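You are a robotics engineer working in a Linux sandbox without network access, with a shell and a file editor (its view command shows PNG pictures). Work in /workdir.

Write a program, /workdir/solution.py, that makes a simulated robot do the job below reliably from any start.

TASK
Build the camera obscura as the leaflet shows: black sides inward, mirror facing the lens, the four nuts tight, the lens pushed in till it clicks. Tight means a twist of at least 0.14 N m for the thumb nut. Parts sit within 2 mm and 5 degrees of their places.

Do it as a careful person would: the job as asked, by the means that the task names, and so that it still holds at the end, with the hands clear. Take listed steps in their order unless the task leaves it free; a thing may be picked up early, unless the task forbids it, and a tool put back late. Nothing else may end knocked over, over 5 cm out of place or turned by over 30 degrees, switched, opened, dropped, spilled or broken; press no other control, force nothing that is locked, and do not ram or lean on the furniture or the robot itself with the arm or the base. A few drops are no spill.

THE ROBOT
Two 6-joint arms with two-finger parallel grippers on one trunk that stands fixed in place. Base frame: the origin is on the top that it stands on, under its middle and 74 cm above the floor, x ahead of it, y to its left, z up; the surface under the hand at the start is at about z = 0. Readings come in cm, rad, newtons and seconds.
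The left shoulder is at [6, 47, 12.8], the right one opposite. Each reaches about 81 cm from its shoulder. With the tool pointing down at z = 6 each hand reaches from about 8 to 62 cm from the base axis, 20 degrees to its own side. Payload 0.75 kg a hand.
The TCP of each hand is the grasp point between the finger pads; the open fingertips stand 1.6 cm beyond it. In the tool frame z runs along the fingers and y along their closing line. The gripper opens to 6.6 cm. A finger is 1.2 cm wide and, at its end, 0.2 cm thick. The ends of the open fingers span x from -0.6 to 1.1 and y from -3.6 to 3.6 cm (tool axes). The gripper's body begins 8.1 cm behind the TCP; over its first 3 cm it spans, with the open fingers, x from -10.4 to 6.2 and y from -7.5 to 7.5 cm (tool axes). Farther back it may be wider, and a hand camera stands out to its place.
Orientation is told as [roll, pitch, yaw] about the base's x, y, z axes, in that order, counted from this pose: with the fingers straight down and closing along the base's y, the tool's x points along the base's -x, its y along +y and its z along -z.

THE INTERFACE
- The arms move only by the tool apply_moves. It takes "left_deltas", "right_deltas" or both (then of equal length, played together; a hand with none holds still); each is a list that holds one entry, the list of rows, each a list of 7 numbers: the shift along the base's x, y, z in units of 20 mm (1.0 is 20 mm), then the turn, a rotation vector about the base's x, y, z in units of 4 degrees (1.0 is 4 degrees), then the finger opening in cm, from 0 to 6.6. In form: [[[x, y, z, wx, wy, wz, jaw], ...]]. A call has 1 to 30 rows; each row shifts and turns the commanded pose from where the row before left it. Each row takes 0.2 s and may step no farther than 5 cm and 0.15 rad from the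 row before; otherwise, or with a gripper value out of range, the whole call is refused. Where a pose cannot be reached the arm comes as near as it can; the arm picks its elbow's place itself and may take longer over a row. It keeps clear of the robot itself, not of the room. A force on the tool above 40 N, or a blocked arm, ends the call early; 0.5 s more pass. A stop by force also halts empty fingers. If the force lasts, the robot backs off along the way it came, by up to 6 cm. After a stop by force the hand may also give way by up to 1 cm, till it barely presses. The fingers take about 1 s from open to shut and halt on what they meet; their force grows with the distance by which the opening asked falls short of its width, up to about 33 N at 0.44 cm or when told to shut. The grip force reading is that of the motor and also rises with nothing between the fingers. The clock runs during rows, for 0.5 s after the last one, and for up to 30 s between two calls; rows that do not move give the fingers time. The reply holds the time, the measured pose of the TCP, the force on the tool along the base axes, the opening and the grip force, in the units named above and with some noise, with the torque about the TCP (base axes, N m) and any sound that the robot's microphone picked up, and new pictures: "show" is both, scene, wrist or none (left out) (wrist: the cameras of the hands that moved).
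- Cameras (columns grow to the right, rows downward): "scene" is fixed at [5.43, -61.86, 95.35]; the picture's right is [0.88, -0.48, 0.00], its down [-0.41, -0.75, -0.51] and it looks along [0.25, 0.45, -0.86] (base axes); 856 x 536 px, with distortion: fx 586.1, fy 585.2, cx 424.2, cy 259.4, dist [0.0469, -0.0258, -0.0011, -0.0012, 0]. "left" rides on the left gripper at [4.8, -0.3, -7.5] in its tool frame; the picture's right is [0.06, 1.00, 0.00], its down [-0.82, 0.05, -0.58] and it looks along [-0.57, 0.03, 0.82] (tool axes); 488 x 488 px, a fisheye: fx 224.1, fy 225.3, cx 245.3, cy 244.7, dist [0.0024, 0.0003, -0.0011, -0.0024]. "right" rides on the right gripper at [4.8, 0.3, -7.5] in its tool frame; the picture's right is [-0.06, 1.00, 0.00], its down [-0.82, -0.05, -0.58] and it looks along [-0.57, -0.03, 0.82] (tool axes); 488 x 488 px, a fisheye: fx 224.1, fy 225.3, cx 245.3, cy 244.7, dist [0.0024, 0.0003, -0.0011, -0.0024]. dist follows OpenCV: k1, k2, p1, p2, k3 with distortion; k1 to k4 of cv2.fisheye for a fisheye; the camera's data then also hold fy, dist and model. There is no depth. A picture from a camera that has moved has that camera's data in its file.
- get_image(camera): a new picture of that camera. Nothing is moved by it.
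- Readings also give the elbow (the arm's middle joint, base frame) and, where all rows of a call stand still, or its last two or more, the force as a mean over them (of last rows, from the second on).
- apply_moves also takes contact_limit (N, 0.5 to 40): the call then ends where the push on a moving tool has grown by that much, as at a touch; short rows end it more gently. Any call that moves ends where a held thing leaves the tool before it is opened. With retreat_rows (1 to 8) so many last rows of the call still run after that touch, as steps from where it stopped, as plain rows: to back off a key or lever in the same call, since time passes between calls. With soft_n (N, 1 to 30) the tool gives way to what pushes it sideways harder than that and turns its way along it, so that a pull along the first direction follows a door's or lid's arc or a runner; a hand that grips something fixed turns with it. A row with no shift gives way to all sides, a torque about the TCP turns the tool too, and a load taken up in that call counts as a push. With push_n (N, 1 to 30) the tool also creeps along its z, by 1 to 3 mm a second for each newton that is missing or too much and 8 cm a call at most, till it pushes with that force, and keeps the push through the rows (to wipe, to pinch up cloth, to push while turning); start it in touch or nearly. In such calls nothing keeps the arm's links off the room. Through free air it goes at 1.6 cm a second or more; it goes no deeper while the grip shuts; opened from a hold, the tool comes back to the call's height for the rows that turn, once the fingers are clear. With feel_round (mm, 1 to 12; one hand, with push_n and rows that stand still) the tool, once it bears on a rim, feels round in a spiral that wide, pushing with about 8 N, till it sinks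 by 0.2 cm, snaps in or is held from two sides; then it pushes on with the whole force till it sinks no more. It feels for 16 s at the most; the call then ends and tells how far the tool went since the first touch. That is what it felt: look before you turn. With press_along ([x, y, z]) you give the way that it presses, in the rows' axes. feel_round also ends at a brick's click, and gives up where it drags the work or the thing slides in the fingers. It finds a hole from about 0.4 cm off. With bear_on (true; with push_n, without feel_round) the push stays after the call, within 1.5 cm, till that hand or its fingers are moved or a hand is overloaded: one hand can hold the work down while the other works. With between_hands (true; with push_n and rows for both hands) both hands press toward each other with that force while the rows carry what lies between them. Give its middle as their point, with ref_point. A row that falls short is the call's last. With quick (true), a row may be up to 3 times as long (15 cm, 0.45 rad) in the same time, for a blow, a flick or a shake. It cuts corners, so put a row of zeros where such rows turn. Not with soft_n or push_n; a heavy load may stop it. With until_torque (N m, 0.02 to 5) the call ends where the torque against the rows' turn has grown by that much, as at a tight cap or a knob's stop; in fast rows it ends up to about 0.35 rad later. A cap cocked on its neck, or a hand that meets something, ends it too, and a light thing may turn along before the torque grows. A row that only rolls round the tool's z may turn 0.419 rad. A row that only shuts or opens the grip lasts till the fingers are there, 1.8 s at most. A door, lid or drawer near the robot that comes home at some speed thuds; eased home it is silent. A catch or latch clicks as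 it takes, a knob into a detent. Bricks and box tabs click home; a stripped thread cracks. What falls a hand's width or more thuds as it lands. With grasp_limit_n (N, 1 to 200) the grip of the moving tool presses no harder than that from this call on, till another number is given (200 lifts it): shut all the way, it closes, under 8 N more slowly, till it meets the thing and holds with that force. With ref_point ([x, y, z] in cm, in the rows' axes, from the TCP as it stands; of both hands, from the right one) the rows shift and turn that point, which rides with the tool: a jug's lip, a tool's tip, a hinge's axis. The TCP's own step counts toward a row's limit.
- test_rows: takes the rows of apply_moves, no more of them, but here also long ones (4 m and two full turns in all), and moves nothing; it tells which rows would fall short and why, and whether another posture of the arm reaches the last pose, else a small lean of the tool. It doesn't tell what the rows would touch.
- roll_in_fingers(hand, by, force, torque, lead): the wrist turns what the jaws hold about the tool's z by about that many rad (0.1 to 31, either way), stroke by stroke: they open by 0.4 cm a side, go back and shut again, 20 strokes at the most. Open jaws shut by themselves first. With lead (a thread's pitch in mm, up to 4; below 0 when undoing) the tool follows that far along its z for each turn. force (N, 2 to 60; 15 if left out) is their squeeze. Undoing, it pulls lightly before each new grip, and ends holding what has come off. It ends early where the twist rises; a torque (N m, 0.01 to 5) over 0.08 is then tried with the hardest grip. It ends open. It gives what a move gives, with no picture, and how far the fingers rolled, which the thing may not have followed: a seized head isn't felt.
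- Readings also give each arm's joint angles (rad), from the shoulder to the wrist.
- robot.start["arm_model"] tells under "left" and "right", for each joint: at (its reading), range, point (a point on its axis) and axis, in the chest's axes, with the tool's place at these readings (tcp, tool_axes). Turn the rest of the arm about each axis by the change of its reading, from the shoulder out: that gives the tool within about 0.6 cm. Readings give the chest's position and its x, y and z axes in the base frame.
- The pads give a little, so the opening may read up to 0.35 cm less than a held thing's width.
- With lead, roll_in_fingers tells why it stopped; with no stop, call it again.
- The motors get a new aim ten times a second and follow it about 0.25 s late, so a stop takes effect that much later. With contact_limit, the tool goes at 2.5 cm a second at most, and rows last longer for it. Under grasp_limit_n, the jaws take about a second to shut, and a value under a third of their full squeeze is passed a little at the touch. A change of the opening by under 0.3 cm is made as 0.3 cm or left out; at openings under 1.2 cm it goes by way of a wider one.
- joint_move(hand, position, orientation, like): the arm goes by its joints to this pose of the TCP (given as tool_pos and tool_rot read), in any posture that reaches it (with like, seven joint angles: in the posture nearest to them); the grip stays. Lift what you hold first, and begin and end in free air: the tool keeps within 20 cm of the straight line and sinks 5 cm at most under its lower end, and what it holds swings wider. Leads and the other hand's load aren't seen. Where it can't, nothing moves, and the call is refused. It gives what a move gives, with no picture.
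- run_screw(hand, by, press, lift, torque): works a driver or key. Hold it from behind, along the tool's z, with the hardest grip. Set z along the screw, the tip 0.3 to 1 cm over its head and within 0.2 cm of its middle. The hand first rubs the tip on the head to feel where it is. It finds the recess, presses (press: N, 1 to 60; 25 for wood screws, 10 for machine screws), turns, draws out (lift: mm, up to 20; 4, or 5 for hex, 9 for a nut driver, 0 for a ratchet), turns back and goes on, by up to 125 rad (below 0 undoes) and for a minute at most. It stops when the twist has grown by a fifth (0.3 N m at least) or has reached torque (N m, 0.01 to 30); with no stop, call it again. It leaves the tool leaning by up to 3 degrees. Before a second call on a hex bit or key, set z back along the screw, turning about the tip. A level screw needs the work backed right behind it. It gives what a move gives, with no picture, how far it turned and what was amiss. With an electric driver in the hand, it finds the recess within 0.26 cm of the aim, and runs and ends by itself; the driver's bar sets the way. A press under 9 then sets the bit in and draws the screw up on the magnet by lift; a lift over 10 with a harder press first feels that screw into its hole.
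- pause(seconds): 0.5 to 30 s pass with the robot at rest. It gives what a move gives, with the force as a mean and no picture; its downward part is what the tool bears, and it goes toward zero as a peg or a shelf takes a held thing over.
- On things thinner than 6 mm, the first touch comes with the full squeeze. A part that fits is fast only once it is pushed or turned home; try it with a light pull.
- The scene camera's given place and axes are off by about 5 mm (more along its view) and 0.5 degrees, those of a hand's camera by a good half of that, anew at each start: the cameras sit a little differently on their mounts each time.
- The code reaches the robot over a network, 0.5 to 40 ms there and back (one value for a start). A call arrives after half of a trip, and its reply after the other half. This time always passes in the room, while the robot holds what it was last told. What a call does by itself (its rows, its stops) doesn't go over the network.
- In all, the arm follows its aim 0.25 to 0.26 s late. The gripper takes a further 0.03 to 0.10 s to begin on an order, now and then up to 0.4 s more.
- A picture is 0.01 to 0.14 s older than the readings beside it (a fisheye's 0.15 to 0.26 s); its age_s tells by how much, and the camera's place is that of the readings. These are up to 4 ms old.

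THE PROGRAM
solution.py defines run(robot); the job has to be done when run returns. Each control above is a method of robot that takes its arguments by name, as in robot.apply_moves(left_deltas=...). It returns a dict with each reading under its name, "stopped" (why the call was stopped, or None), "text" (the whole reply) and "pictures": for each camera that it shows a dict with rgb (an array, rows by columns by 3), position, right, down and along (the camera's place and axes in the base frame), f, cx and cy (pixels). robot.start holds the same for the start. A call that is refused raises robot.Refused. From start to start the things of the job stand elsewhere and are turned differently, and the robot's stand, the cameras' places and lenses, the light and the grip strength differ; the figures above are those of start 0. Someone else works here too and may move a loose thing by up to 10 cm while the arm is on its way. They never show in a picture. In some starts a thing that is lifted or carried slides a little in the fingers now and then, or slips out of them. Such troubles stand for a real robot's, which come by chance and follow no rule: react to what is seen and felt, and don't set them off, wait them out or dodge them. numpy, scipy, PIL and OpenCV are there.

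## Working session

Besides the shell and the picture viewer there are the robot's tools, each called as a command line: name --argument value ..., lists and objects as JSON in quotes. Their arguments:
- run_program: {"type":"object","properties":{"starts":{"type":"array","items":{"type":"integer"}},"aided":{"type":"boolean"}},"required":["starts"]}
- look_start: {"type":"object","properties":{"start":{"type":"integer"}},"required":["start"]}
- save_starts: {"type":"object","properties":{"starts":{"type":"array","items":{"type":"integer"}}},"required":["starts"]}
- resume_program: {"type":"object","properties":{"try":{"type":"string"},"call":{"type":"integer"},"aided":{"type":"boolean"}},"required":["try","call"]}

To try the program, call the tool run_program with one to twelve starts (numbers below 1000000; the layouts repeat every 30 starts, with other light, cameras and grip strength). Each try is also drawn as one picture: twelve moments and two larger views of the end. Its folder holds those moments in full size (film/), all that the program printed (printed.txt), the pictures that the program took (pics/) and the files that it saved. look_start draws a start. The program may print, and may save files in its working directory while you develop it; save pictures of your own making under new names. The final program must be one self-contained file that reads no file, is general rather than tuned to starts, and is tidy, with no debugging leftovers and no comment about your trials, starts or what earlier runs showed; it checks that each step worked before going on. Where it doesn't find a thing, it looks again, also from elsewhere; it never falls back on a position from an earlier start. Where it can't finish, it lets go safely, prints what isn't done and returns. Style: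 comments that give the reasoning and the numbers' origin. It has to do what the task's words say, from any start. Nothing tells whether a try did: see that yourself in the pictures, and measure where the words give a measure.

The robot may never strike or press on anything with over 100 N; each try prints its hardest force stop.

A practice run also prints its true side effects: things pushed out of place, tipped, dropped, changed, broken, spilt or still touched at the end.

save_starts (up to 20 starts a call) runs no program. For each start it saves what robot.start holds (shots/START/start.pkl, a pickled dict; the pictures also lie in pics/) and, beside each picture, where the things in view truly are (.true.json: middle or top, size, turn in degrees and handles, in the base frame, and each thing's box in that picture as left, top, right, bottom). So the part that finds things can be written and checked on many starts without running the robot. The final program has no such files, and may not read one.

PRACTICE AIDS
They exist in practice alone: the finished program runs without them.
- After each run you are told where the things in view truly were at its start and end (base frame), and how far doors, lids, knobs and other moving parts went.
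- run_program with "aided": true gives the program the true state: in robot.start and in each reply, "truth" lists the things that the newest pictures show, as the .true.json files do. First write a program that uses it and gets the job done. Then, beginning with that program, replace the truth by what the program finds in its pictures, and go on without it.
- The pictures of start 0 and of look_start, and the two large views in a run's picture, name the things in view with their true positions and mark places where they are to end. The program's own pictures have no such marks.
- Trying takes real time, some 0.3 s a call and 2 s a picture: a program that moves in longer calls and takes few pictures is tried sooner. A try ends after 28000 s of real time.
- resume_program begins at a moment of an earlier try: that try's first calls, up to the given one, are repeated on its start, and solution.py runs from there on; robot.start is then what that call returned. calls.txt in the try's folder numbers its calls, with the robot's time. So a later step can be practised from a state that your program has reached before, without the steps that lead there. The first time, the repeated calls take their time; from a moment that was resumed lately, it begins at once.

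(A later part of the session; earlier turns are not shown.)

```bash
cd /workdir; cat src/j_job.py; cat src/g_survey.py; cat dev/t37.py dev/stub_main.py dev/harness.py
```

```text
from i_hand import *

# ---------------------------------------------------------------- sliding the base

# The base is too heavy to lift, but it slides when it is held by the mirror's brass frame.
BY_THE_FRAME = [pinch(WINDOW, 0, FLOOR + .06, yaw) for yaw in (0, 90, 180, 270)]
FRAME_WIDTH = 6.1


class Slider(Hands):
    """The arms reach a seat steadily only within some 50 cm of a shoulder, so the base is first slid to where they do."""

    def crowding(self, frames, tool, need):
        """What it costs that the palm comes nearer than that to the mast or the leaflet."""
        palms = frames[:, :3, :3] @ at(tool, (0, 0, -12)) + frames[:, :3, 3]
        tall = [thing for thing in self.things + self.fixed if thing.shape in (POLE, LEAFLET)]
        return sum((np.maximum(0, need - thing.shape.distance(at(inv(thing.T), palms))) / 1.5) ** 2 for thing in tall)

    def seat_costs(self, frames, seat, holds):
        """For each of these frames of the base: how awkward that seat is to fill with the best of these holds."""
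        options = {}
        for (arm, grasp, cost), T in itertools.product(sorted(holds, key=lambda hold: -hold[2]), seat.frames):
            tool = T @ grasp
            if awkwardness(np.pi, np.arccos(np.clip(-seat.out @ tool[:3, 2], -1, 1)), seat) < np.inf and lowest(Thing(PALM, tool)) > 1:
                options[arm, *at(tool, (0, 0, -HAND)).round()] = arm, tool, cost
        return np.min([np.full(len(frames), 30.)] + [
            cost + rough_costs(arm, frames, tool, seat.out * (seat.depth + 1), seat) + self.crowding(frames, tool, 12 if seat.name == "nut" else 9)
            for arm, tool, cost in options.values()], 0)

    def site_costs(self, frames):
        """For each of these frames of the base: how awkward the whole job is there."""
        total = 0
        for step in STEPS:
            name, handling = step[0].name, HANDLING[step[0].name]
            # Only panels have to go straight from their stands to their seats; all else can be put down on the way.
            relayed = [(arm, grasp, cost + RELAY + 1) for arm in self.arms for grasp, cost in handling.grasps if KINDS[name].stand is not STAND]
            if len(step) == 4:
                total += sum(self.seat_costs(frames, seat, relayed) - RELAY - 1 for seat in step)
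            else:
                holds = [relayed + self.holds(part, self.starts(part, part.T), handling.opening) for part in self.parts(name)]
                total += np.min([sum(self.seat_costs(frames, *pair) for pair in zip(step, order)) for order in itertools.permutations(holds)], 0)
        return total

    def way_to_site(self):
        """The frames through which the base slides to a better place, in steps of 1 cm or 10 degrees; none if that gains little."""
        steps, yaws = np.arange(-16., 17), yaw_of(self.base.T) + np.arange(36) * 10 * DEG
        places = self.base.T[:2, 3] + np.stack(np.meshgrid(steps, steps), -1).reshape(-1, 2)
        frames = np.array([flat(*place, yaw) for yaw in yaws for place in places])
        points = np.vstack([at(thing.T, thing.shape.skin) for thing in self.things + self.fixed if thing is not self.base])
        points = np.unique(np.round(points[(points[:, 2] < 12) & (norm(points[:, :2] - self.base.T[:2, 3]) < 36), :2] * 2) / 2, axis=0)
        room = np.concatenate([norm(np.maximum(np.abs((points - places[:, None]) @ about(2, yaw)[:2, :2]) - BASE.high[:2], 0)).min(1) for yaw in yaws])
        reach = np.min([rough_costs(arm, frames, BY_THE_FRAME[0], (0, 0, 1.2)) for arm in self.arms], 0)
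        start, cells = len(places) // 2, np.arange(len(frames)).reshape(36, len(steps), len(steps))
        free = (room >= min(1.2, room[start] - .01)) & (reach < np.inf) & (self.crowding(frames, BY_THE_FRAME[0], 9) < 1)
        toll = np.where(free, 1 + np.maximum(0, 2.5 - room), np.inf)
        pairs = [(cells, np.roll(cells, 1, 0), 1.5), (cells[:, 1:], cells[:, :-1], 1), (cells[..., 1:], cells[..., :-1], 1),
                 (cells[:, 1:, 1:], cells[:, :-1, :-1], 1.4), (cells[:, 1:, :-1], cells[:, :-1, 1:], 1.4)]
        a, b, length = np.concatenate([[a.ravel(), b.ravel(), length * (toll[a] + toll[b]).ravel() / 2] for a, b, length in pairs], 1)
        some = length < np.inf
        graph = csr_matrix((length[some], (a[some].astype(int), b[some].astype(int))), (len(frames),) * 2)
        far, before = dijkstra(graph, False, start, return_predecessors=True)
        costs = np.full(len(frames), np.inf)
        costs[far < 45] = self.site_costs(frames[far < 45]) + .25 * far[far < 45]
        way = [costs.argmin()]
        self.say("site (%.0f %.0f %.0f) %.0f -> (%.0f %.0f %.0f) %.0f far %.0f" % (*frames[start][:2, 3], yaw_of(frames[start]) / DEG, costs[start], *frames[way[0]][:2, 3], yaw_of(frames[way[0]]) / DEG, costs[way[0]], far[way[0]]))  # dev
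        if costs[way[0]] > costs[start] - 3:
            return []
        while way[0] != start:
            way.insert(0, before[way[0]])
        return list(frames[way])

    def leg(self, arm, grasp, way):
        """As many of the first steps of this way as the arm can drag the base through, and their strain."""
        steps, total, last = [], 0, None
        for T in way[:11]:
            q = arm.angles(shift(z=1.2) @ T @ grasp)
            if strain(q) == np.inf or last is not None and abs(q[5] - last[5]) > 1:
                break
            if clearance(hand_parts(T @ grasp, OPEN), [thing for thing in self.things + self.fixed if thing is not self.base], 1) < .8:
                break
            steps, total, last = steps + [T], total + strain(q), q
        return steps, total

    def see_base(self, arm, reaches):
        frames = [self.base.T @ about(2, angle * DEG) for angle in ((0,) if reaches is CLOSE else (0, 7, -7))]
        view = self.snap(arm)
        if self.best_fit([view], self.base, frames, NEARBY, reaches) < .35:
            raise Lost(self.base)

    def drag(self, way):
        """Slides the base along the first stretch of that way."""
        arm, grasp, steps, _ = min(((arm, grasp, *self.leg(arm, grasp, way)) for arm in self.arms for grasp in BY_THE_FRAME),
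                                   key=lambda choice: choice[3] / 10 - len(choice[2]))
        if len(steps) < 2:
            return False
        self.park(self.other(arm))
        arm.jaw = OPEN
        above = raised(arm.angles(self.base.T @ grasp), 11)
        self.travel(arm, above, still=1)
        self.see_base(arm, FAR_OFF)
        self.settle(arm, shift(z=3) @ self.base.T @ grasp, .15)
        self.see_base(arm, CLOSE)
        tool = self.base.T @ grasp
        self.settle(arm, shift(z=.1) @ tool, .1, PADS, 4)
        self.glide(arm, shift(z=-.25) @ tool, .2, free=False)
        self.grip(arm, 0)
        if abs(arm.gap - FRAME_WIDTH) < .25:
            # Pulling up by 0.5 cm takes some weight off the table; with more, the pads slip off the low frame.
            hold, tools = inv(arm.pose()) @ self.base.T, [tool] + [shift(z=.5) @ T @ grasp for T in steps]
            path = [arm.angles(moved(A, offset(A, B) * k / 4)) for A, B in zip(tools, tools[1:]) for k in (1, 2, 3, 4)]
            held, lead = self.follow({arm: np.array(path)}, free=False), np.zeros(6)
            for _ in range(2 * held):  # the soft arm trails its aim by a centimetre or two
                lead = lead + offset(arm.pose(), tools[-1]) * [1, 1, 0, 0, 0, 1]
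                q = arm.angles(moved(tools[-1], lead))
                if norm(offset(arm.pose(), tools[-1])[:2]) > .3 and norm(lead[:2]) < 4 and q is not None:
                    self.send({arm: np.linspace(arm.aim, q, 6)[1:]}, 1)
            self.tell("dragged", arm, steps[-1] @ grasp)  # dev
            T = arm.pose() @ hold
            self.base.T = flat(*(T @ shift(WINDOW, 0, FLOOR))[:2, 3], yaw_of(T)) @ shift(-WINDOW)
            q = arm.angles(self.base.T @ grasp)
            self.send({arm: np.linspace(arm.aim, q, 4)[1:]}, 1)
        t = self.truth("base", self.base.middle)  # dev
        self.say("drag", arm.name[0], len(steps), "gap", arm.gap, "want", offset(way[0], steps[-1])[[0, 1, 5]] * [1, 1, 57], "miss", t and np.r_[t["centre"][:2] - steps[-1][:2, 3], wrap(t["yaw"] * DEG - yaw_of(steps[-1])) * 57].round(1))  # dev
        self.grip(arm, OPEN)
        self.glide(arm, shift(z=4) @ self.base.T @ grasp)
        self.glide(arm, arm.pose(raised(arm.q, 7)))
        self.see_base(arm, FAR_OFF)
        return True

    def slide_base(self):
        for _ in range(8):
            try:
                way = self.way_to_site()
                if not way or not self.drag(way):
                    return
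            except Lost:
                self.recover(self.base)

    def recover(self, part):
        """Finds a part again that has been moved or has fallen."""
        self.say("LOST", part.name, part.middle.round())  # dev
        for arm in self.arms:
            arm.jaw = OPEN if arm.gap < .1 or self.room(arm, arm.q) > 3 else arm.jaw
            if arm.pose()[2, 3] < ROD_TOP + 4:
                self.withdraw(arm, arm.jaw)
        gone = [thing for thing in self.things if thing is part or thing.name == "stand" and norm(thing.T[:2, 3] - part.T[:2, 3]) < 1.5]
        self.things, self.floor = [thing for thing in self.things if thing not in gone], ROD_TOP
        self.seek(self.look_round(part.middle * [1, 1, 0], 28, (-100, -20, 60)))
        if part is self.base:
            self.base = self.parts("base")[0]
            self.built = [self.base]


# ---------------------------------------------------------------- the job


class Job(Slider):
    def fill(self, seats):
        """Gets one more part into one of these seats, and gives that seat."""
        for _ in range(10):
            try:
                part, carry = self.next_carry(seats)
                if not self.take(part, carry):
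                    continue
                arm, seat = carry.arm, carry.goal.seat
                if seat is None:
                    self.set_down(arm, carry.goal)
                    self.say("relay", part.name[:4], arm.name[0], part.middle.round())  # dev
                    continue
                T = min(seat.frames, key=lambda T: norm(offset(self.base.T @ T, carry.goal.T)[3:]))
                self.insert(arm, seat, T)
                if self.let_go(arm, seat, T):
                    part.become(KINDS[part.name], self.base.T @ T)
                    self.built.append(part)
                    return seat
            except Lost as lost:
                self.recover(lost.part)
        raise Trouble("the " + seats[0].name + " could not be fitted")

    def build(self):
        self.seek(self.find_base(), calibrate=True)
        self.built = [self.base]
        self.keep("survey")  # dev
        self.slide_base()
        for step in STEPS:
            seats = list(step)
            while seats:
                seats.remove(self.fill(seats))
            self.keep("step%d" % STEPS.index(step))  # dev
        for arm in self.arms:
            self.park(arm)
from f_rig import *

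# ---------------------------------------------------------------- the survey

# Where the left hand looks from at first (the right one mirrors it): x, y, z, then yaw and two leans in degrees.
# All lie above the parts and short of the leaflet. The turns vary widely so that each joint's error shows.
SWEEP = [(4, 22, 24, -20, 0, 0), (17, 11, 24, -110, 0, 10), (26, -1, 24, -60, -20, 0), (35, 5, 24, 20, -10, 18),
         (33, 14, 21, -120, 10, -15), (41, 25, 24, -80, 0, -15), (28, 26, 27, -20, -10, 10), (16, 24, 24, 30, 5, -10),
         (24, 35, 24, -15, -5, 0), (36, 41, 23, -60, -10, -10), (31, 54, 25, 30, 10, 5)]
FAR = [(55, 27), (52, 52)]  # looked at once the leaflet's place is known


class Surveyor(Rig):
    def sweep_views(self, extra):
        """One hand sweeps outward while the other sweeps inward."""
        def posture(arm, x, y, z, yaw, pitch, roll):
            return arm.angles(flat(x, arm.side * y, arm.side * (yaw + extra) * DEG, z) @ DOWN @ about(1, pitch * DEG) @ about(0, arm.side * roll * DEG))

        self.park(self.right)
        views = []
        for places in zip(SWEEP, SWEEP[::-1]):
            self.follow({arm: self.sweep(arm, [arm.q, posture(arm, *place)]) for arm, place in zip(self.arms, places)}, still=2, show="wrist")
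            views += [self.view(arm) for arm in self.arms]
        return views

    def find_base(self):
        """Finds the base and the leaflet, and with the base a first calibration of the arms. Gives all views taken."""
        def sight(views):
            return {view: seen for view in views for seen in [sight_base(view)] if seen is not None}

        for extra in (0, 35):
            views = self.sweep_views(extra)
            for arm in self.arms:
                centre_camera(arm, [view for view in views if view.arm is arm])
            sightings = sight(views)
            if sightings:
                break
        else:
            raise Trouble("the base is nowhere to be seen")
        self.base = calibrate(views, sightings)
        self.things = [self.base, self.find_leaflet(views)]
        for arm in (self.right, self.left):
            self.park(self.other(arm))
            for roll in np.array([130, 60, -60, -130, 0]) * DEG * np.sign(arm.q[5]):
                if sum(view.arm is arm for view in sightings) < 6:
                    more = self.look_at(arm, at(self.base.T, (0, 0, 2)), 28, roll)
                    views += more
                    sightings.update(sight(more))
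            for x, y in FAR:
                views += self.look_at(arm, np.array([x, arm.side * y, 0]), 30)
        self.base = calibrate(views, sightings)
        self.things = [self.base, self.find_leaflet(views)]
        return views

    def find_leaflet(self, views):
        return Thing(LEAFLET, Search(views, [self.base]).guesses(PRINT, (53, 0), (18, 40), 1)[0][1], "leaflet")

    def parts(self, name=None):
        return [thing for thing in self.things if isinstance(thing, Part) and name in (None, thing.name)]

    def missing(self, names):
        return [KINDS[name] for name in names for _ in range(KINDS[name].count - len(self.parts(name)))]

    def seek(self, views, calibrate=False):
        """Finds the parts that are missing. What the views leave unexplained is looked at again, from nearer and from other
        sides, and after each round of looks a poorer likeness will do."""
        lacking, looks, visited, self.floor = None, 0, [], ROD_TOP
        while lacking != []:
            search = Search(views, self.things)
            tipped = not calibrate or lacking is not None
            found = [part for family in FAMILIES for part in search.find(self.missing(family), tipped, .55 - .05 * looks)]
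            self.things = search.known
            lacking = self.missing(KINDS)
            if calibrate:
                loose = {part: part.kind.play for part in self.parts()}
                adjust(views, loose, [thing for thing in self.things if thing not in loose], (4, 3, 2, 1.5), calibrate=True)
            print("seek", looks, len(views), "missing", [kind.name[:6] for kind in lacking], [(p.name, p.middle.round(), p.marks) for p in found if looks])  # dev
            if lacking and not found:  # otherwise the better calibration may be enough
                if looks == 4:
                    raise Trouble("not found: " + ", ".join(kind.name for kind in lacking))
                looks += 1
                for point in search.riddles(lacking, self.fixed, visited):
                    views = views + self.look_round(point, 22, np.array([-90, 10]) + 40 * looks)
                    visited.append(point)
        self.floor = 0

    def look_round(self, point, distance, rolls):
        """Views of that point from the nearer hand."""
        arm = self.left if point[1] > 0 else self.right
        self.park(self.other(arm))
        return [view for roll in rolls for view in self.look_at(arm, point, distance, roll * DEG)]
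from harness import *
from j_job import *
from multiprocessing import Pool
class J(Job,Debug):
    def say(s,*a): s.said+=' '.join(map(str,a))+' '
SURVEYS={}
for f in sorted(glob.glob('/workdir/runs/0[5-9]*/survey.pkl')): SURVEYS[int(f.split('start')[1].split('/')[0])%30]=f
def one(n):
    job=load(SURVEYS[n],None,J); job.robot=type('R',(),dict(n=0))(); job.said=''
    job.built=[job.base]; t0=time.time()
    for a in job.arms: a.q=HOME.copy()
    for _ in range(8):
        way=job.way_to_site()
        inway=job.in_the_way(way) if way and hasattr(job,'in_the_way') else None
        if not inway: break
        c=job.carry_aside(inway[0],way); job.said+='clear %s %.1f '%(inway[0].name[:4],c.cost)
        if not c.arm: break
        inway[0].become(c.goal.kind,c.goal.T)
    if way: job.base.T=way[-1]
    s='%d %s(%.0fs)\n   '%(n,job.said,time.time()-t0); total=0
    for step in STEPS:
        seats=list(step)
        while seats:
            try: part,c=job.next_carry(seats)
            except Trouble as e: s+=' !'+seats[0].name.upper(); seats.pop(); continue
            q=c.arm.angles(c.goal.T@c.grasp); q2=c.arm.angles(shift(*c.goal.away)@c.goal.T@c.grasp)
            s+=' %s:%s'%(part.name[:2] if part.name!='lens' else 'LE',c.arm.name[0])+('%.0f/%.0f/%.0f'%(c.cost,np.arccos(-c.grasp[2,2])/DEG,(min(q[2],q2[2])-STRAIGHT)/DEG) if c.goal.seat else '*')
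            part.become(c.goal.kind or KINDS[part.name],c.goal.T)
            if c.goal.seat:
                job.built.append(part); seats.remove(c.goal.seat); total+=c.cost
                if part.name=='lens':
                    c.arm.q=q; c.arm.gap=3.6; s+=' hold%d'%len(job.footholds(job.other(c.arm)))
    return s+' =%.0f (%.0fs)'%(total,time.time()-t0)
if __name__=='__main__':
    with Pool(2) as p:
        for s in p.imap(one,[int(a) for a in sys.argv[1:]] or sorted(SURVEYS)): print(s,flush=True)
import os; os.environ['OPENBLAS_NUM_THREADS']='1'
import sys; sys.path.insert(0,'/workdir/dev')
from harness import *
from j_job import *
class J(Job,Debug): pass
@quiet
def run(robot):
    J(Counting(robot)).build()
"""Development only: runs the steps, counts calls, pickles the state after each step."""
import sys,os,time,pickle,traceback,glob
sys.path.insert(0,'/workdir/src'); sys.setrecursionlimit(10000)
import numpy as np
np.set_printoptions(precision=2,suppress=True,linewidth=200)
class Counting:
    def __init__(s,robot,n=0): s.r=robot; s.n=n; s.start=robot.start; s.Refused=robot.Refused; s.log=[]
    def __getattr__(s,k):
        f=getattr(s.r,k)
        def g(**a):
            r=f(**a); s.n+=1
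            return r
        return g
def save(job,name):
    r=job.robot; d=dict(job.__dict__,robot=None,views=None,judged=None)
    pickle.dump((r.n,d),open(f'{name}.pkl','wb'))
    print(f'[{name}] call {r.n} t={job.reply["clock"]:.0f} cpu={time.process_time():.0f}',flush=True)
def load(path,robot=None,cls=None):
    n,job=pickle.load(open(path,'rb'))
    if cls: d=job if isinstance(job,dict) else job.__dict__; job=cls.__new__(cls); job.__dict__.update(d)
    if robot: job.robot=Counting(robot,n)
    import e_find
    for t in job.things+[a.load for a in job.arms if a.load]:
        if t.name in e_find.KINDS: t.shape=t.kind.shape
    return job
def start_no(): return int(os.getcwd().split('start')[-1].split('_')[0])
import copyreg,e_find
def _kind(name,n=0): return ([e_find.KINDS[name]]+e_find.TIPPED[name])[n]
copyreg.pickle(e_find.Kind,lambda k:(_kind,(k.name,([e_find.KINDS[k.name]]+e_find.TIPPED[k.name]).index(k))))
def _shape(name):
    import c_shapes; return getattr(c_shapes,name)
_NAMES={id(v):k for k,v in vars(e_find).items() if isinstance(v,e_find.Shape)}
copyreg.pickle(e_find.Shape,lambda s:(_shape,(_NAMES[id(s)],)) if id(s) in _NAMES else (e_find.Shape,tuple(s.solids)))
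class Debug:
    """mixed into the job while developing"""
    def record(s,tag,views,**more):
        d=dict(s.__dict__,robot=None,views=None,judged=None,reply=dict(s.reply,pictures=None))
        pickle.dump((d,views,more),open(f'rec_{s.robot.n:04d}_{tag}.pkl','wb'))
    def truth(s,name,near):
        t=s.reply.get('truth') or []
        t=t['things'] if isinstance(t,dict) else t
        c=[x for x in t if name.split()[-1] in x['name']]
        return min(c,key=lambda x:np.linalg.norm(np.array(x['centre'])-near)) if c else None
    def check(s,part,T,size,off):
        t=s.truth(part.name,part.middle); b=s.truth('base',s.base.middle); tz='?'
        if t: tz='%.1f t%s'%(t['centre'][2]-(T[2,3]+part.shape.middle[2]),t['tilt'])
        say(' ?%.2f'%size,(off[:3]*10).round().astype(int),(off[3:]*57.3).round().astype(int),tz)
    def keep(s,name): save(s,name)
    def say(s,*a): say(*a,'#%d'%s.robot.n)
    def tell(s,tag,arm,tool=None,point=None):
        from a_geo import offset,DEG,at,inv,frame
        r=s.reply; m=''
        if tool is not None:
            p=arm.hold[:3,3] if arm.load else (0,0,1)
            B=s.base.T[:3,:3] if arm.load else np.eye(3)
            m='off mm %s deg %s'%(np.round((at(arm.pose(),p)-at(tool,p))@B*10,1),np.round(offset(tool,arm.pose())[3:]@B/DEG,1))
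        print(f'   {s.robot.n:3d} {tag} {m} Fz {r[arm.name+"_wrist_force"][2]} gap {arm.gap}',flush=True)
    def show(s,tag,views,things,six=None):
        import dv,u,cv2
        from a_geo import DEG
        print(f'   {s.robot.n:3d} {tag}','' if six is None else 'mm %s deg %s'%(np.round(six[:3]*10,1),np.round(six[3:]/DEG,1)),flush=True)
        for view in views:
            others=[t for t in s.things+[a.load for a in s.arms] if t and t not in things]
            im=dv.overlay(view,things,others,size=390); cv2.putText(im,f'{s.robot.n} {tag}',(3,14),0,.5,(255,0,255),1)
            k=len(glob.glob('dbg_*.png')); u.save(f'dbg_{k:03d}_{s.robot.n}.png',im)

def quiet(f):
    """prints go to log.txt; only say() reaches the tool's reply"""
    def run(robot):
        import cv2; cv2.setNumThreads(1)
        out=sys.stdout; sys.stdout=open('log.txt','w',buffering=1)
        try: f(robot)
        except Exception as e:
            print(traceback.format_exc()); print(traceback.format_exc()[-200:],file=out)
            tb=e.__traceback__; job=None
            while tb:
                x=tb.tb_frame.f_locals.get('self'); job=x if 'arms' in getattr(x,'__dict__',()) else job; tb=tb.tb_next
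            if job: save(job,'fail')
        finally:
            sys.stdout=out
            print('\n'.join(SAID)[-600:])
    return run
SAID=[]
def say(*a): t=' '.join(map(str,a)); SAID.append(t); print(t)

def load_rec(path,robot=None,cls=None):
    """job, views from a record"""
    path=glob.glob('/workdir/runs/'+path)[0]
    d,views,more=pickle.load(open(path,'rb'))
    job=cls.__new__(cls); job.__dict__.update(d); job.more=more
    n=int(path.split('rec_')[-1].split('_')[0])
    if robot: job.robot=Counting(robot,n)
    else: job.robot=type('R',(),dict(n=n))()
    return job,views
def seat_of(job,arm):
    from h_plan import STEPS; from a_geo import norm,offset
    T=arm.pose()@arm.hold
    return min(((s,F) for st in STEPS for s in st if s.name==arm.load.name for F in s.frames),key=lambda p:norm(offset(job.base.T@p[1],T)*[1,1,0,3,3,3]))
```

```bash
cd /workdir; cat src/f_rig.py src/b_arm.py src/a_geo.py
```

```text
from e_find import *

# ---------------------------------------------------------------- moving


class Trouble(Exception):
    """A step did not work."""


class Lost(Trouble):
    """A part is not where it was thought to be."""

    def __init__(self, part):
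        super().__init__("the " + part.name + " is lost")
        self.part = part


FINE = np.array([.6, 1.5, .8, 1.5, 1.5, 2]) * 1e-3  # a joint this near its goal is left alone (about 0.4 mm each)
HOME = np.array([0, -.35, 1.75, 0, 1.74, 0])  # the hand 28 cm ahead of its shoulder, pointing down from 28 cm
STRAIGHT = np.arctan2(ELBOW_OUT, UPPER_ARM)  # the elbow's reading when the arm is stretched


def strain(q):
    """How awkward a posture is: 0 when easy, infinite when too near a joint's end or full stretch."""
    if q is None or (q < LOW + .07).any() or (q > HIGH - .07).any() or q[2] < STRAIGHT + 20 * DEG or q[4] < .3:
        return np.inf
    return (max(0, STRAIGHT + 50 * DEG - q[2]) / (15 * DEG)) ** 2 + (max(0, abs(q[3]) - .9) / .5) ** 2


def raised(q, height):
    """The posture with the wrist that much higher, drawn in as far as reach demands."""
    T = links(q)[2]
    wrist = T[:3, 3] - HAND * T[:3, 2]
    top = wrist[2] + height
    radius = min(norm(wrist[:2]), np.sqrt(max(max(norm(wrist), 57) ** 2 - top ** 2, 100)))
    higher = joint_angles(shift(*(unit(wrist[:2]) * radius - wrist[:2]), height) @ T)
    if higher is None:
        return q
    higher[5] = q[5] + wrap(higher[5] - q[5])
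    return np.clip(higher, LOW + .07, HIGH - .07)


def detour(start, goal, free):
    """Grows random trees of free moves from both ends, upward and toward the drawn-in posture, till they meet."""
    trees, dice = ([[start]], [[goal]]), np.random.default_rng(0)
    for side in (0, 1) * 150:
        chain = trees[side][dice.integers(len(trees[side]))]
        via = raised(chain[-1], dice.uniform(0, 8))
        via = via + dice.uniform(0, 1) ** 2 * (HOME - via) * [.3, 1, 1, 1, 1, 0] + dice.normal(0, [.1, .04, .06, .06, .06, .3])
        if (via > LOW + .07).all() and (via < HIGH - .07).all() and strain(via) < np.inf and free([chain[-1], via]):
            trees[side].append(chain + [via])
            other = min(trees[1 - side], key=lambda other: norm((other[-1] - via) * [3, 3, 2, 1, 1, .5]))
            if free([via, other[-1]]):
                way = (chain + [via] + other[::-1])[::1 - 2 * side]
                for k in range(len(way) - 2, 0, -1):
                    if free([way[k - 1], way[k + 1]]):
                        del way[k]
                return way
    return None


class Rig:
    """The robot with its two arms, and the things that it has to keep clear of."""

    def __init__(self, robot):
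        self.robot, self.reply, self.things, self.clicks = robot, robot.start, [], 0
        self.floor = ROD_TOP  # till all things are found, the hands stay above the tallest
        self.left, self.right = self.arms = [Arm(name, robot.start) for name in ("left", "right")]
        self.fixed = [Thing(MAST, EYE, "mast"), Thing(POLE, EYE, "mast"), *[Thing(ARM_FOOT, shift(*arm.shoulder[:2]), "foot") for arm in self.arms]]

    def other(self, arm):
        return self.right if arm is self.left else self.left

    def call(self, control, **arguments):
        self.reply = getattr(self.robot, control)(**arguments)
        self.clicks += any(sound in self.reply["text"] for sound in ("click", "snap"))
        if "heard" in self.reply["text"]: self.say(*[line for line in self.reply["text"].split("\n") if "heard" in line])  # dev
        for arm in self.arms:
            arm.note(self.reply)
        return self.reply

    def send(self, aims, still=0, show="none", **options):
        """Takes each arm's motors through its list of aims. False if the call was stopped."""
        rows = {arm: arm.rows(path) for arm, path in aims.items()}
        count = max(map(len, rows.values())) + still
        rows = {arm: (some + [[0] * 6 + [arm.jaw]] * count)[:count] for arm, some in rows.items()}
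        for first in range(0, count, 30):
            deltas = {arm.name + "_deltas": [some[first:first + 30]] for arm, some in rows.items()}
            reply = self.call("apply_moves", show=show if first + 30 >= count else "none", **deltas, **options)
            if reply["stopped"] or "out of reach" in reply["text"]:
                print("   stop:", reply["stopped"], [line[:150] for line in reply["text"].split("\n") if "reach" in line])  # dev
                for arm in aims:
                    arm.aim = arm.q + droop(arm.q)
                if "left the tool" in reply["text"]:  # the fingers need time to show whether they are empty
                    self.call("pause", seconds=1.5)
                    self.check_grips()
                return False
        for arm, path in aims.items():
            arm.aim = path[-1] if len(path) else arm.aim
        self.check_grips()
        return True

    def check_grips(self):
        for arm in self.arms:
            if arm.load and arm.gap < .4 * arm.width:
                part, arm.load = arm.load, None
                part.T = arm.pose() @ arm.hold
                raise Lost(part)

    def follow(self, paths, free=True, **options):
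        """Moves along joint paths, each aim leading its joint by what friction holds back.

        The aim drifts a little with every row. In free air it is therefore reckoned anew from where the joints stop,
        and a joint that falls short after turning back shows that its dead zone is wider than thought.
        """
        before, aims, ways = {arm: arm.q for arm in paths}, {}, {}
        for arm, path in paths.items():
            ways[arm] = np.clip(np.diff([arm.q, *path], axis=0) * len(path) / FINE / 1.5, -1, 1)
            ways[arm] *= np.abs(ways[arm]) > .66
            aims[arm] = path + ways[arm] * arm.stick(path[-1])
        done = self.send(aims, **options)
        for arm, path in paths.items():
            way, short = ways[arm][-1], path[-1] - arm.q
            sliding = (np.abs(arm.q - before[arm]) > FINE) & (np.abs(way) == 1) & done & free
            if len(path) < 4:
                arm.play = np.maximum(arm.play + .12 * sliding * (way == -arm.heading) * np.clip(short * way, -.008, .008), .001)
            arm.heading = np.where(sliding, way, arm.heading * (way == 0))
            if done and free:
                lead = arm.stick(arm.q)
                arm.aim = np.where(sliding, arm.aim - short * (1 if len(path) > 1 else .6), np.clip(arm.aim, arm.q - lead, arm.q + lead))
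        return done

    def line(self, arm, T, step=1.5):
        """Joint angles along the straight way to a pose."""
        start = arm.pose()
        way = offset(start, T)
        count = int(max(norm(way[:3]) / step, norm(way[3:]) / .1)) + 1
        path = [arm.angles(moved(start, way * (k + 1) / count)) for k in range(count)]
        if any(q is None or (q < LOW).any() or (q > HIGH).any() or abs(q[5] - arm.q[5]) > 2 for q in path):
            raise Trouble("a straight move is out of reach")

    def glide(self, arm, T, step=1.5, **options):
        return self.follow({arm: self.line(arm, T, step)}, **options)

    def approach(self, arm, T, point, spare=.006, **options):
        """A short move to pose T. If the shoulder, by far the stickiest joint, would turn by less than spare, it
        rests, and the other joints bring this point of the tool to its place."""
        path = self.line(arm, T)
        if len(path) == 1 and abs(path[0, 1] - arm.q[1]) < spare:
            joints, weight, here = [0, 2, 3, 4, 5], np.repeat([1, 6], 3), arm.pose() @ shift(*point)
            levers = np.array([offset(here, arm.pose(arm.q + step) @ shift(*point)) for step in 1e-5 * np.eye(6)[joints]]) / 1e-5
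            change = np.linalg.lstsq((levers * weight).T, offset(here, T @ shift(*point)) * weight, rcond=.02)[0]
            path = np.array([arm.q + np.insert(change, 1, 0)])
        return self.follow({arm: path}, **options)

    def settle(self, arm, T, within=.1, point=(0, 0, 0), rounds=8):
        """Corrects in free air till that point of the tool is so near its place; in height twice as much is let pass."""
        for _ in range(rounds):
            miss = (at(arm.pose(), point) - at(T, point)) * [1, 1, .5]
            if norm(miss) < within and norm(offset(arm.pose(), T)[3:]) < .4 * DEG + within / 20:
                return True
            self.approach(arm, T, point)
        return False

    def levers(self, arm, hold, ways, joints=(0, 3, 4, 5), weight=(1, 1, .3, 3, 3, 10)):
        """The turns of these joints, by default waist and wrist, that shift and turn the frame that the tool holds in these ways."""
        steps, here = np.eye(6)[list(joints)], inv(arm.pose() @ hold)
        levers = np.array([untwist(here @ arm.pose(arm.q + step) @ hold) for step in 1e-5 * steps]) / 1e-5
        return np.multiply(ways, weight) @ np.linalg.pinv(levers * weight) @ steps

    def stroke(self, arm, hold, ways, path=None, **options):
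        """Takes the frame that the tool holds through small shifts and turns, a row each.
        Shoulder and elbow are too sticky for that; they may follow a path of their own."""
        aims = (arm.q if path is None else path) + self.levers(arm, hold, ways, **options)
        return self.send({arm: aims + np.sign(np.diff([arm.q, *aims], axis=0).round(5)) * arm.stick(arm.q)}, 1)

    def grip(self, arm, opening, still=1, **options):
        arm.jaw = opening
        return self.send({arm: []}, still, **options)

    def body(self, arm, q, gap=None):
        """The hand and what it holds."""
        tool = arm.pose(q)
        held = [Thing(arm.load.shape, tool @ arm.hold, arm.load.name)] if arm.load else []
        return hand_parts(tool, arm.gap if gap is None else gap) + held

    def robot_parts(self, arm):
        """What this arm's hand and camera have to reckon with of the robot."""
        other = self.other(arm)
        return self.fixed + arm_parts(other, other.q) + self.body(other, other.q)

    def room(self, arm, q, far=4.):
        """How far the hand, its load and the forearm are from everything in this posture."""
        body, (upper, fore) = self.body(arm, q), arm_parts(arm, q)
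        obstacles = self.things + self.robot_parts(arm)
        far = clearance(body, obstacles + [upper], min(far, min(map(lowest, body)) - self.floor))
        return clearance([fore], obstacles, far)

    def sweep(self, arm, postures, pace=1.):
        """Joint angles, row by row, straight through these postures: 3.5 cm or 0.12 rad a row at most."""
        path = []
        for a, b in zip(postures, postures[1:]):
            poses = [links(q)[2] for q in np.linspace(a, b, 7)]
            ways = np.array([offset(*pair) for pair in zip(poses, poses[1:])]) * 6 / pace
            path += list(np.linspace(a, b, int(max(norm(ways[:, :3]).max() / 3.5, norm(ways[:, 3:]).max() / .12)) + 2)[1:])

    def route(self, arm, goal):
        """A way to this posture that keeps 2.5 cm from things, or as far as its nearer end allows."""
        start = arm.q
        ends = [(links(q)[2][:3, 3], self.room(arm, q, 2.5)) for q in (start, goal)]

        def clear(q):
            need = min(2.5, *[room - .15 + .15 * norm(links(q)[2][:3, 3] - place) for place, room in ends])
            return self.room(arm, q, need) >= need

        def free(way):
            path = self.sweep(arm, way)
            return all(clear(q) for q in path[::2]) and all(clear(q) for q in path[1::2])

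        ways = [[start, goal], *[[start, raised(start, h), raised(goal, h), goal] for h in (4, 8, 13, 19)]]
        way = next(filter(free, ways), None) or detour(start, goal, free)
        if way is None:
            raise Trouble("no clear way for the " + arm.name + " arm")
        return self.sweep(arm, way, .8 if arm.load else 1)

    def travel(self, arm, goal, **options):
        for _ in range(3):  # on a long way the aim may drift out of reach
            if self.follow({arm: self.route(arm, goal)}, **options):
                return
            if self.reply["stopped"]:
                break
        raise Trouble("the " + arm.name + " arm was stopped on its way")

    def park(self, arm):
        if np.abs(arm.q - HOME)[:5].max() > .2:
            self.travel(arm, np.r_[HOME[:5], arm.q[5]])

    def view(self, arm):
        """The view in the last reply."""
        robot = [part for part in self.robot_parts(arm) if part.name not in KINDS]
        return View(arm, self.reply["pictures"][arm.name], robot + arm_parts(arm, arm.q)[:1])

    def snap(self, arm):
        self.send({arm: []}, 1, "wrist")
        return self.view(arm)

    def vantage(self, arm, point, distance, yaw):
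        """An easy, clear posture with that point in the open part of the picture, the hand turned about so."""
        outward, choices = unit(np.r_[point[:2] - arm.shoulder[:2], 0]), []
        for lean, extra in itertools.product((0, 12, 24, 36, 48), (0, .3, -.3)):
            axes = turn(np.cross(outward, [0, 0, 1]) * lean * DEG) @ (about(2, yaw + extra) @ DOWN)[:3, :3]
            eye = point - distance * axes @ unit(np.array([-.08, 0, 1]))
            q = arm.angles(frame(eye - axes @ arm.mount[:3, 3], axes))
            choices.append((strain(q) + (lean / 25) ** 2 + abs(extra), q))
        for cost, q in sorted(choices, key=lambda choice: choice[0]):
            if cost < np.inf and self.room(arm, q) >= 3:
                return q
        return None

    def look_at(self, arm, point, distance, roll=0.):
        """A list with a view of that point, or an empty one if the arm cannot get there."""
        q = self.vantage(arm, point, distance, np.arctan2(*(point - arm.shoulder)[1::-1]) - roll)
        try:
            return [] if q is None else [self.look_from(arm, q)]
        except Trouble:
            return []

    def look_from(self, arm, q):
        # A picture is up to 0.26 s old, so the hand rests for two rows first.
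        self.travel(arm, q, still=2, show="wrist")
        return self.view(arm)
from a_geo import *

# ---------------------------------------------------------------- arms

DOWN = about(1, np.pi)  # the tool's axes where its orientation reads zero
OPEN = 6.6
# Link lengths and joint ranges as in robot.start["arm_model"], without its locked third joint.
ELBOW_OUT, UPPER_ARM, FOREARM, HAND = 5.95, 30., 30., 19.98
LOW = np.array([-3.05, -1.81, .03, -3.05, -1.83, -3.05])
HIGH = np.array([3.05, 1.22, 3.10, 3.05, 2.15, 3.05])
PLAY = np.array([3, 10.3, 7.5, 2.5, 3, 3.5]) * 1e-3  # the joints' usual dead zones, either way; each arm learns its own
STIFFNESS = np.array([170, 170, 420, 55, 90, 20])  # the N m with which a joint pushes for each rad that it lags its aim
# The true tool differs from the read one by an offset of each joint, a sag of five joints per
# N m of weight, a shift and tilt of the shoulder, and a shift and turn of the tool. These are
# the expected sizes of those 22 numbers; their values are measured anew with the cameras.
ERROR_SIZE = np.r_[np.array([1, 1.2, 1.5, 3, 3, 3, .1, .3, .8, .8, .8]) * DEG,
                   .6, .3, .6, .3 * DEG, .3 * DEG, .15, .1, .3, [.25 * DEG] * 3]


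def links(q):
    """Frames of the upper arm, forearm and tool, seen from the shoulder."""
    upper = about(2, q[0]) @ about(1, q[1])
    fore = upper @ shift(ELBOW_OUT, 0, UPPER_ARM) @ about(1, q[2])
    wrist = fore @ shift(z=FOREARM) @ about(2, q[3]) @ about(1, q[4]) @ about(2, q[5])
    return upper, fore, wrist @ shift(z=HAND)


def joint_angles(T):
    """The elbow-up inverse of links(); None beyond reach."""
    wrist = T[:3, 3] - HAND * T[:3, 2]
    upper, kink = np.hypot(ELBOW_OUT, UPPER_ARM), np.arctan2(ELBOW_OUT, UPPER_ARM)
    cosine = (wrist @ wrist - upper ** 2 - FOREARM ** 2) / (2 * upper * FOREARM)
    if abs(cosine) >= 1:
        return None
    bend, waist = np.arccos(cosine), np.arctan2(wrist[1], wrist[0])
    pitch = (np.arctan2(np.hypot(*wrist[:2]), wrist[2]) - kink
             - np.arctan2(FOREARM * np.sin(bend), upper + FOREARM * cosine))
    M = (about(2, waist) @ about(1, pitch + bend + kink)).T @ T
    return np.array([waist, pitch, bend + kink, np.arctan2(M[1, 2], M[0, 2]),
                     np.arccos(np.clip(M[2, 2], -1, 1)), np.arctan2(M[2, 1], -M[2, 0])])


def weight_torques(q):
    """About what the links' weight (some 0.8 kg each) twists the joints with, in N m."""
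    upper, fore, tool = links(q)
    elbow, wrist = fore[:3, 3], at(fore, (0, 0, FOREARM))
    middles = np.array([.7 * elbow, (elbow + wrist) / 2, at(tool, (-1, 0, 8 - HAND))])
    hinges = [(0, 0 * elbow, upper[:3, 1]), (1, elbow, fore[:3, 1]), (2, wrist, fore[:3, 2]),
              (2, wrist, (fore @ about(2, q[3]))[:3, 1]), (2, wrist, tool[:3, 2])]
    levers = [((middles[first:] - point).sum(0), axis) for first, point, axis in hinges]
    return .08 * np.array([lever[0] * axis[1] - lever[1] * axis[0] for lever, axis in levers])


def droop(q):
    """How far below its command a joint hangs, friction aside. An arm's aim is where its joints would rest without friction."""
    return np.array([0, 4 + 2.8 * weight_torques(q)[0], 6.5, 0, 0, 0]) * 1e-3


class Arm:
    """One arm: its readings, what they truly mean, and where its motors are aimed."""

    def __init__(self, name, start):
        self.name, self.side = name, 1 if name == "left" else -1
        self.shoulder = np.add(start["chest position"], start["arm_model"][name]["point"][1])
        self.error = np.zeros(len(ERROR_SIZE))
        self.note(start)
        self.aim, self.jaw, self.load = self.q, OPEN, None
        self.play, self.heading = PLAY.copy(), np.zeros(6)
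        picture = start["pictures"][name]
        axes = np.stack([picture[key] for key in ("right", "down", "along")], 1)
        self.mount = twist(untwist(inv(self.as_read(self.q)) @ frame(picture["position"], axes)))

    def note(self, reply):
        axes = Rotation.from_euler("xyz", reply[self.name + "_tool_rot"]).as_matrix()
        q = joint_angles(frame(reply[self.name + "_tool_pos"] - self.shoulder, axes) @ DOWN)
        self.q, self.gap = self.q if q is None else q, reply[self.name + "_finger_gap"]

    def stick(self, q):
        """How far each motor's aim has to lead its joint before friction lets go; at the shoulder this grows with the load."""
        return self.play + np.array([0, 1.55e-3 * abs(weight_torques(q)[0]), 0, 0, 0, 0])

    def as_read(self, q):
        return shift(*self.shoulder) @ links(q)[2]

    def stand(self, error):
        return frame(self.shoulder + error[11:14], turn([*error[14:16], 0]))

    def pose(self, q=None, error=None):
        """Where the tool truly is at these readings."""
        q, error = self.q if q is None else q, self.error if error is None else error
        bent = q + error[:6] + np.r_[0, error[6:11] * weight_torques(q)]
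        return self.stand(error) @ links(bent)[2] @ twist(error[16:])

    def angles(self, T):
        """The readings at which the tool is truly at T; None beyond reach."""
        q = joint_angles(inv(self.stand(self.error)) @ T @ inv(twist(self.error[16:])))
        if q is None:
            return None
        q = q - self.error[:6]
        return q - np.r_[0, self.error[6:11] * weight_torques(q)]

    def bearing(self, q, point, force):
        """The aim with which that point of the tool, kept in this posture by what it touches, pushes with this force."""
        levers = np.array([at(self.pose(q + step), point) - at(self.pose(q), point) for step in 1e-5 * np.eye(6)]) / 1e-3
        return q + levers @ force / STIFFNESS + np.clip(levers @ force / .3, -1, 1) * self.stick(q)

    def rows(self, aims):
        """Rows for apply_moves that take the motors' aim through these joint angles, 5 cm and 0.15 rad a row at most."""
        poses, rows = [self.as_read(q) for q in (self.aim, *aims)], []
        for step in map(offset, poses, poses[1:]):
            pieces = int(max(norm(step[:3]) / 4.9, norm(step[3:]) / .147)) + 1
            rows += [[*(step / pieces / np.repeat([2, 4 * DEG], 3)).tolist(), self.jaw]] * pieces
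        return rows
import collections
import functools
import itertools

import cv2
import numpy as np
from scipy.sparse import csr_matrix
from scipy.sparse.csgraph import dijkstra
from scipy.spatial.transform import Rotation

# ---------------------------------------------------------------- frames (cm, rad)

EYE = np.eye(4)
DEG = np.pi / 180


def frame(place=(0, 0, 0), axes=EYE[:3, :3]):
    T = EYE.copy()
    T[:3, :3], T[:3, 3] = axes, place
    return T


def turn(vector):
    return cv2.Rodrigues(np.array(vector, float))[0]


def twist(six):
    """A shift and a rotation vector as a frame."""
    return frame(six[:3], turn(six[3:]))


def untwist(T):
    return np.r_[T[:3, 3], Rotation.from_matrix(T[:3, :3]).as_rotvec()]


def shift(x=0., y=0., z=0.):
    return frame((x, y, z))


def about(axis, angle):
    c, s, T = np.cos(angle), np.sin(angle), EYE.copy()
    i, j = (axis + 1) % 3, (axis + 2) % 3
    T[i, i], T[i, j], T[j, i], T[j, j] = c, -s, s, c
    return T


def flat(x, y, yaw, z=0.):
    return shift(x, y, z) @ about(2, yaw)


def yaw_of(T):
    return np.arctan2(T[1, 0], T[0, 0])


def inv(T):
    return frame(-T[:3, 3] @ T[:3, :3], T[:3, :3].T)


def at(T, points):
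    return np.asarray(points, float) @ T[:3, :3].T + T[:3, 3]


def norm(v):
    return np.sqrt(np.square(v).sum(-1))


def unit(v):
    return v / (norm(v)[..., None] + 1e-12)


def wrap(angle):
    return (angle + np.pi) % (2 * np.pi) - np.pi


def offset(A, B):
    """The shift and the turn, along the base's axes, that lead from frame A to frame B."""
    return np.r_[B[:3, 3] - A[:3, 3], untwist(B @ inv(A))[3:]]


def moved(T, six):
    return frame(T[:3, 3] + six[:3], turn(six[3:]) @ T[:3, :3])
```

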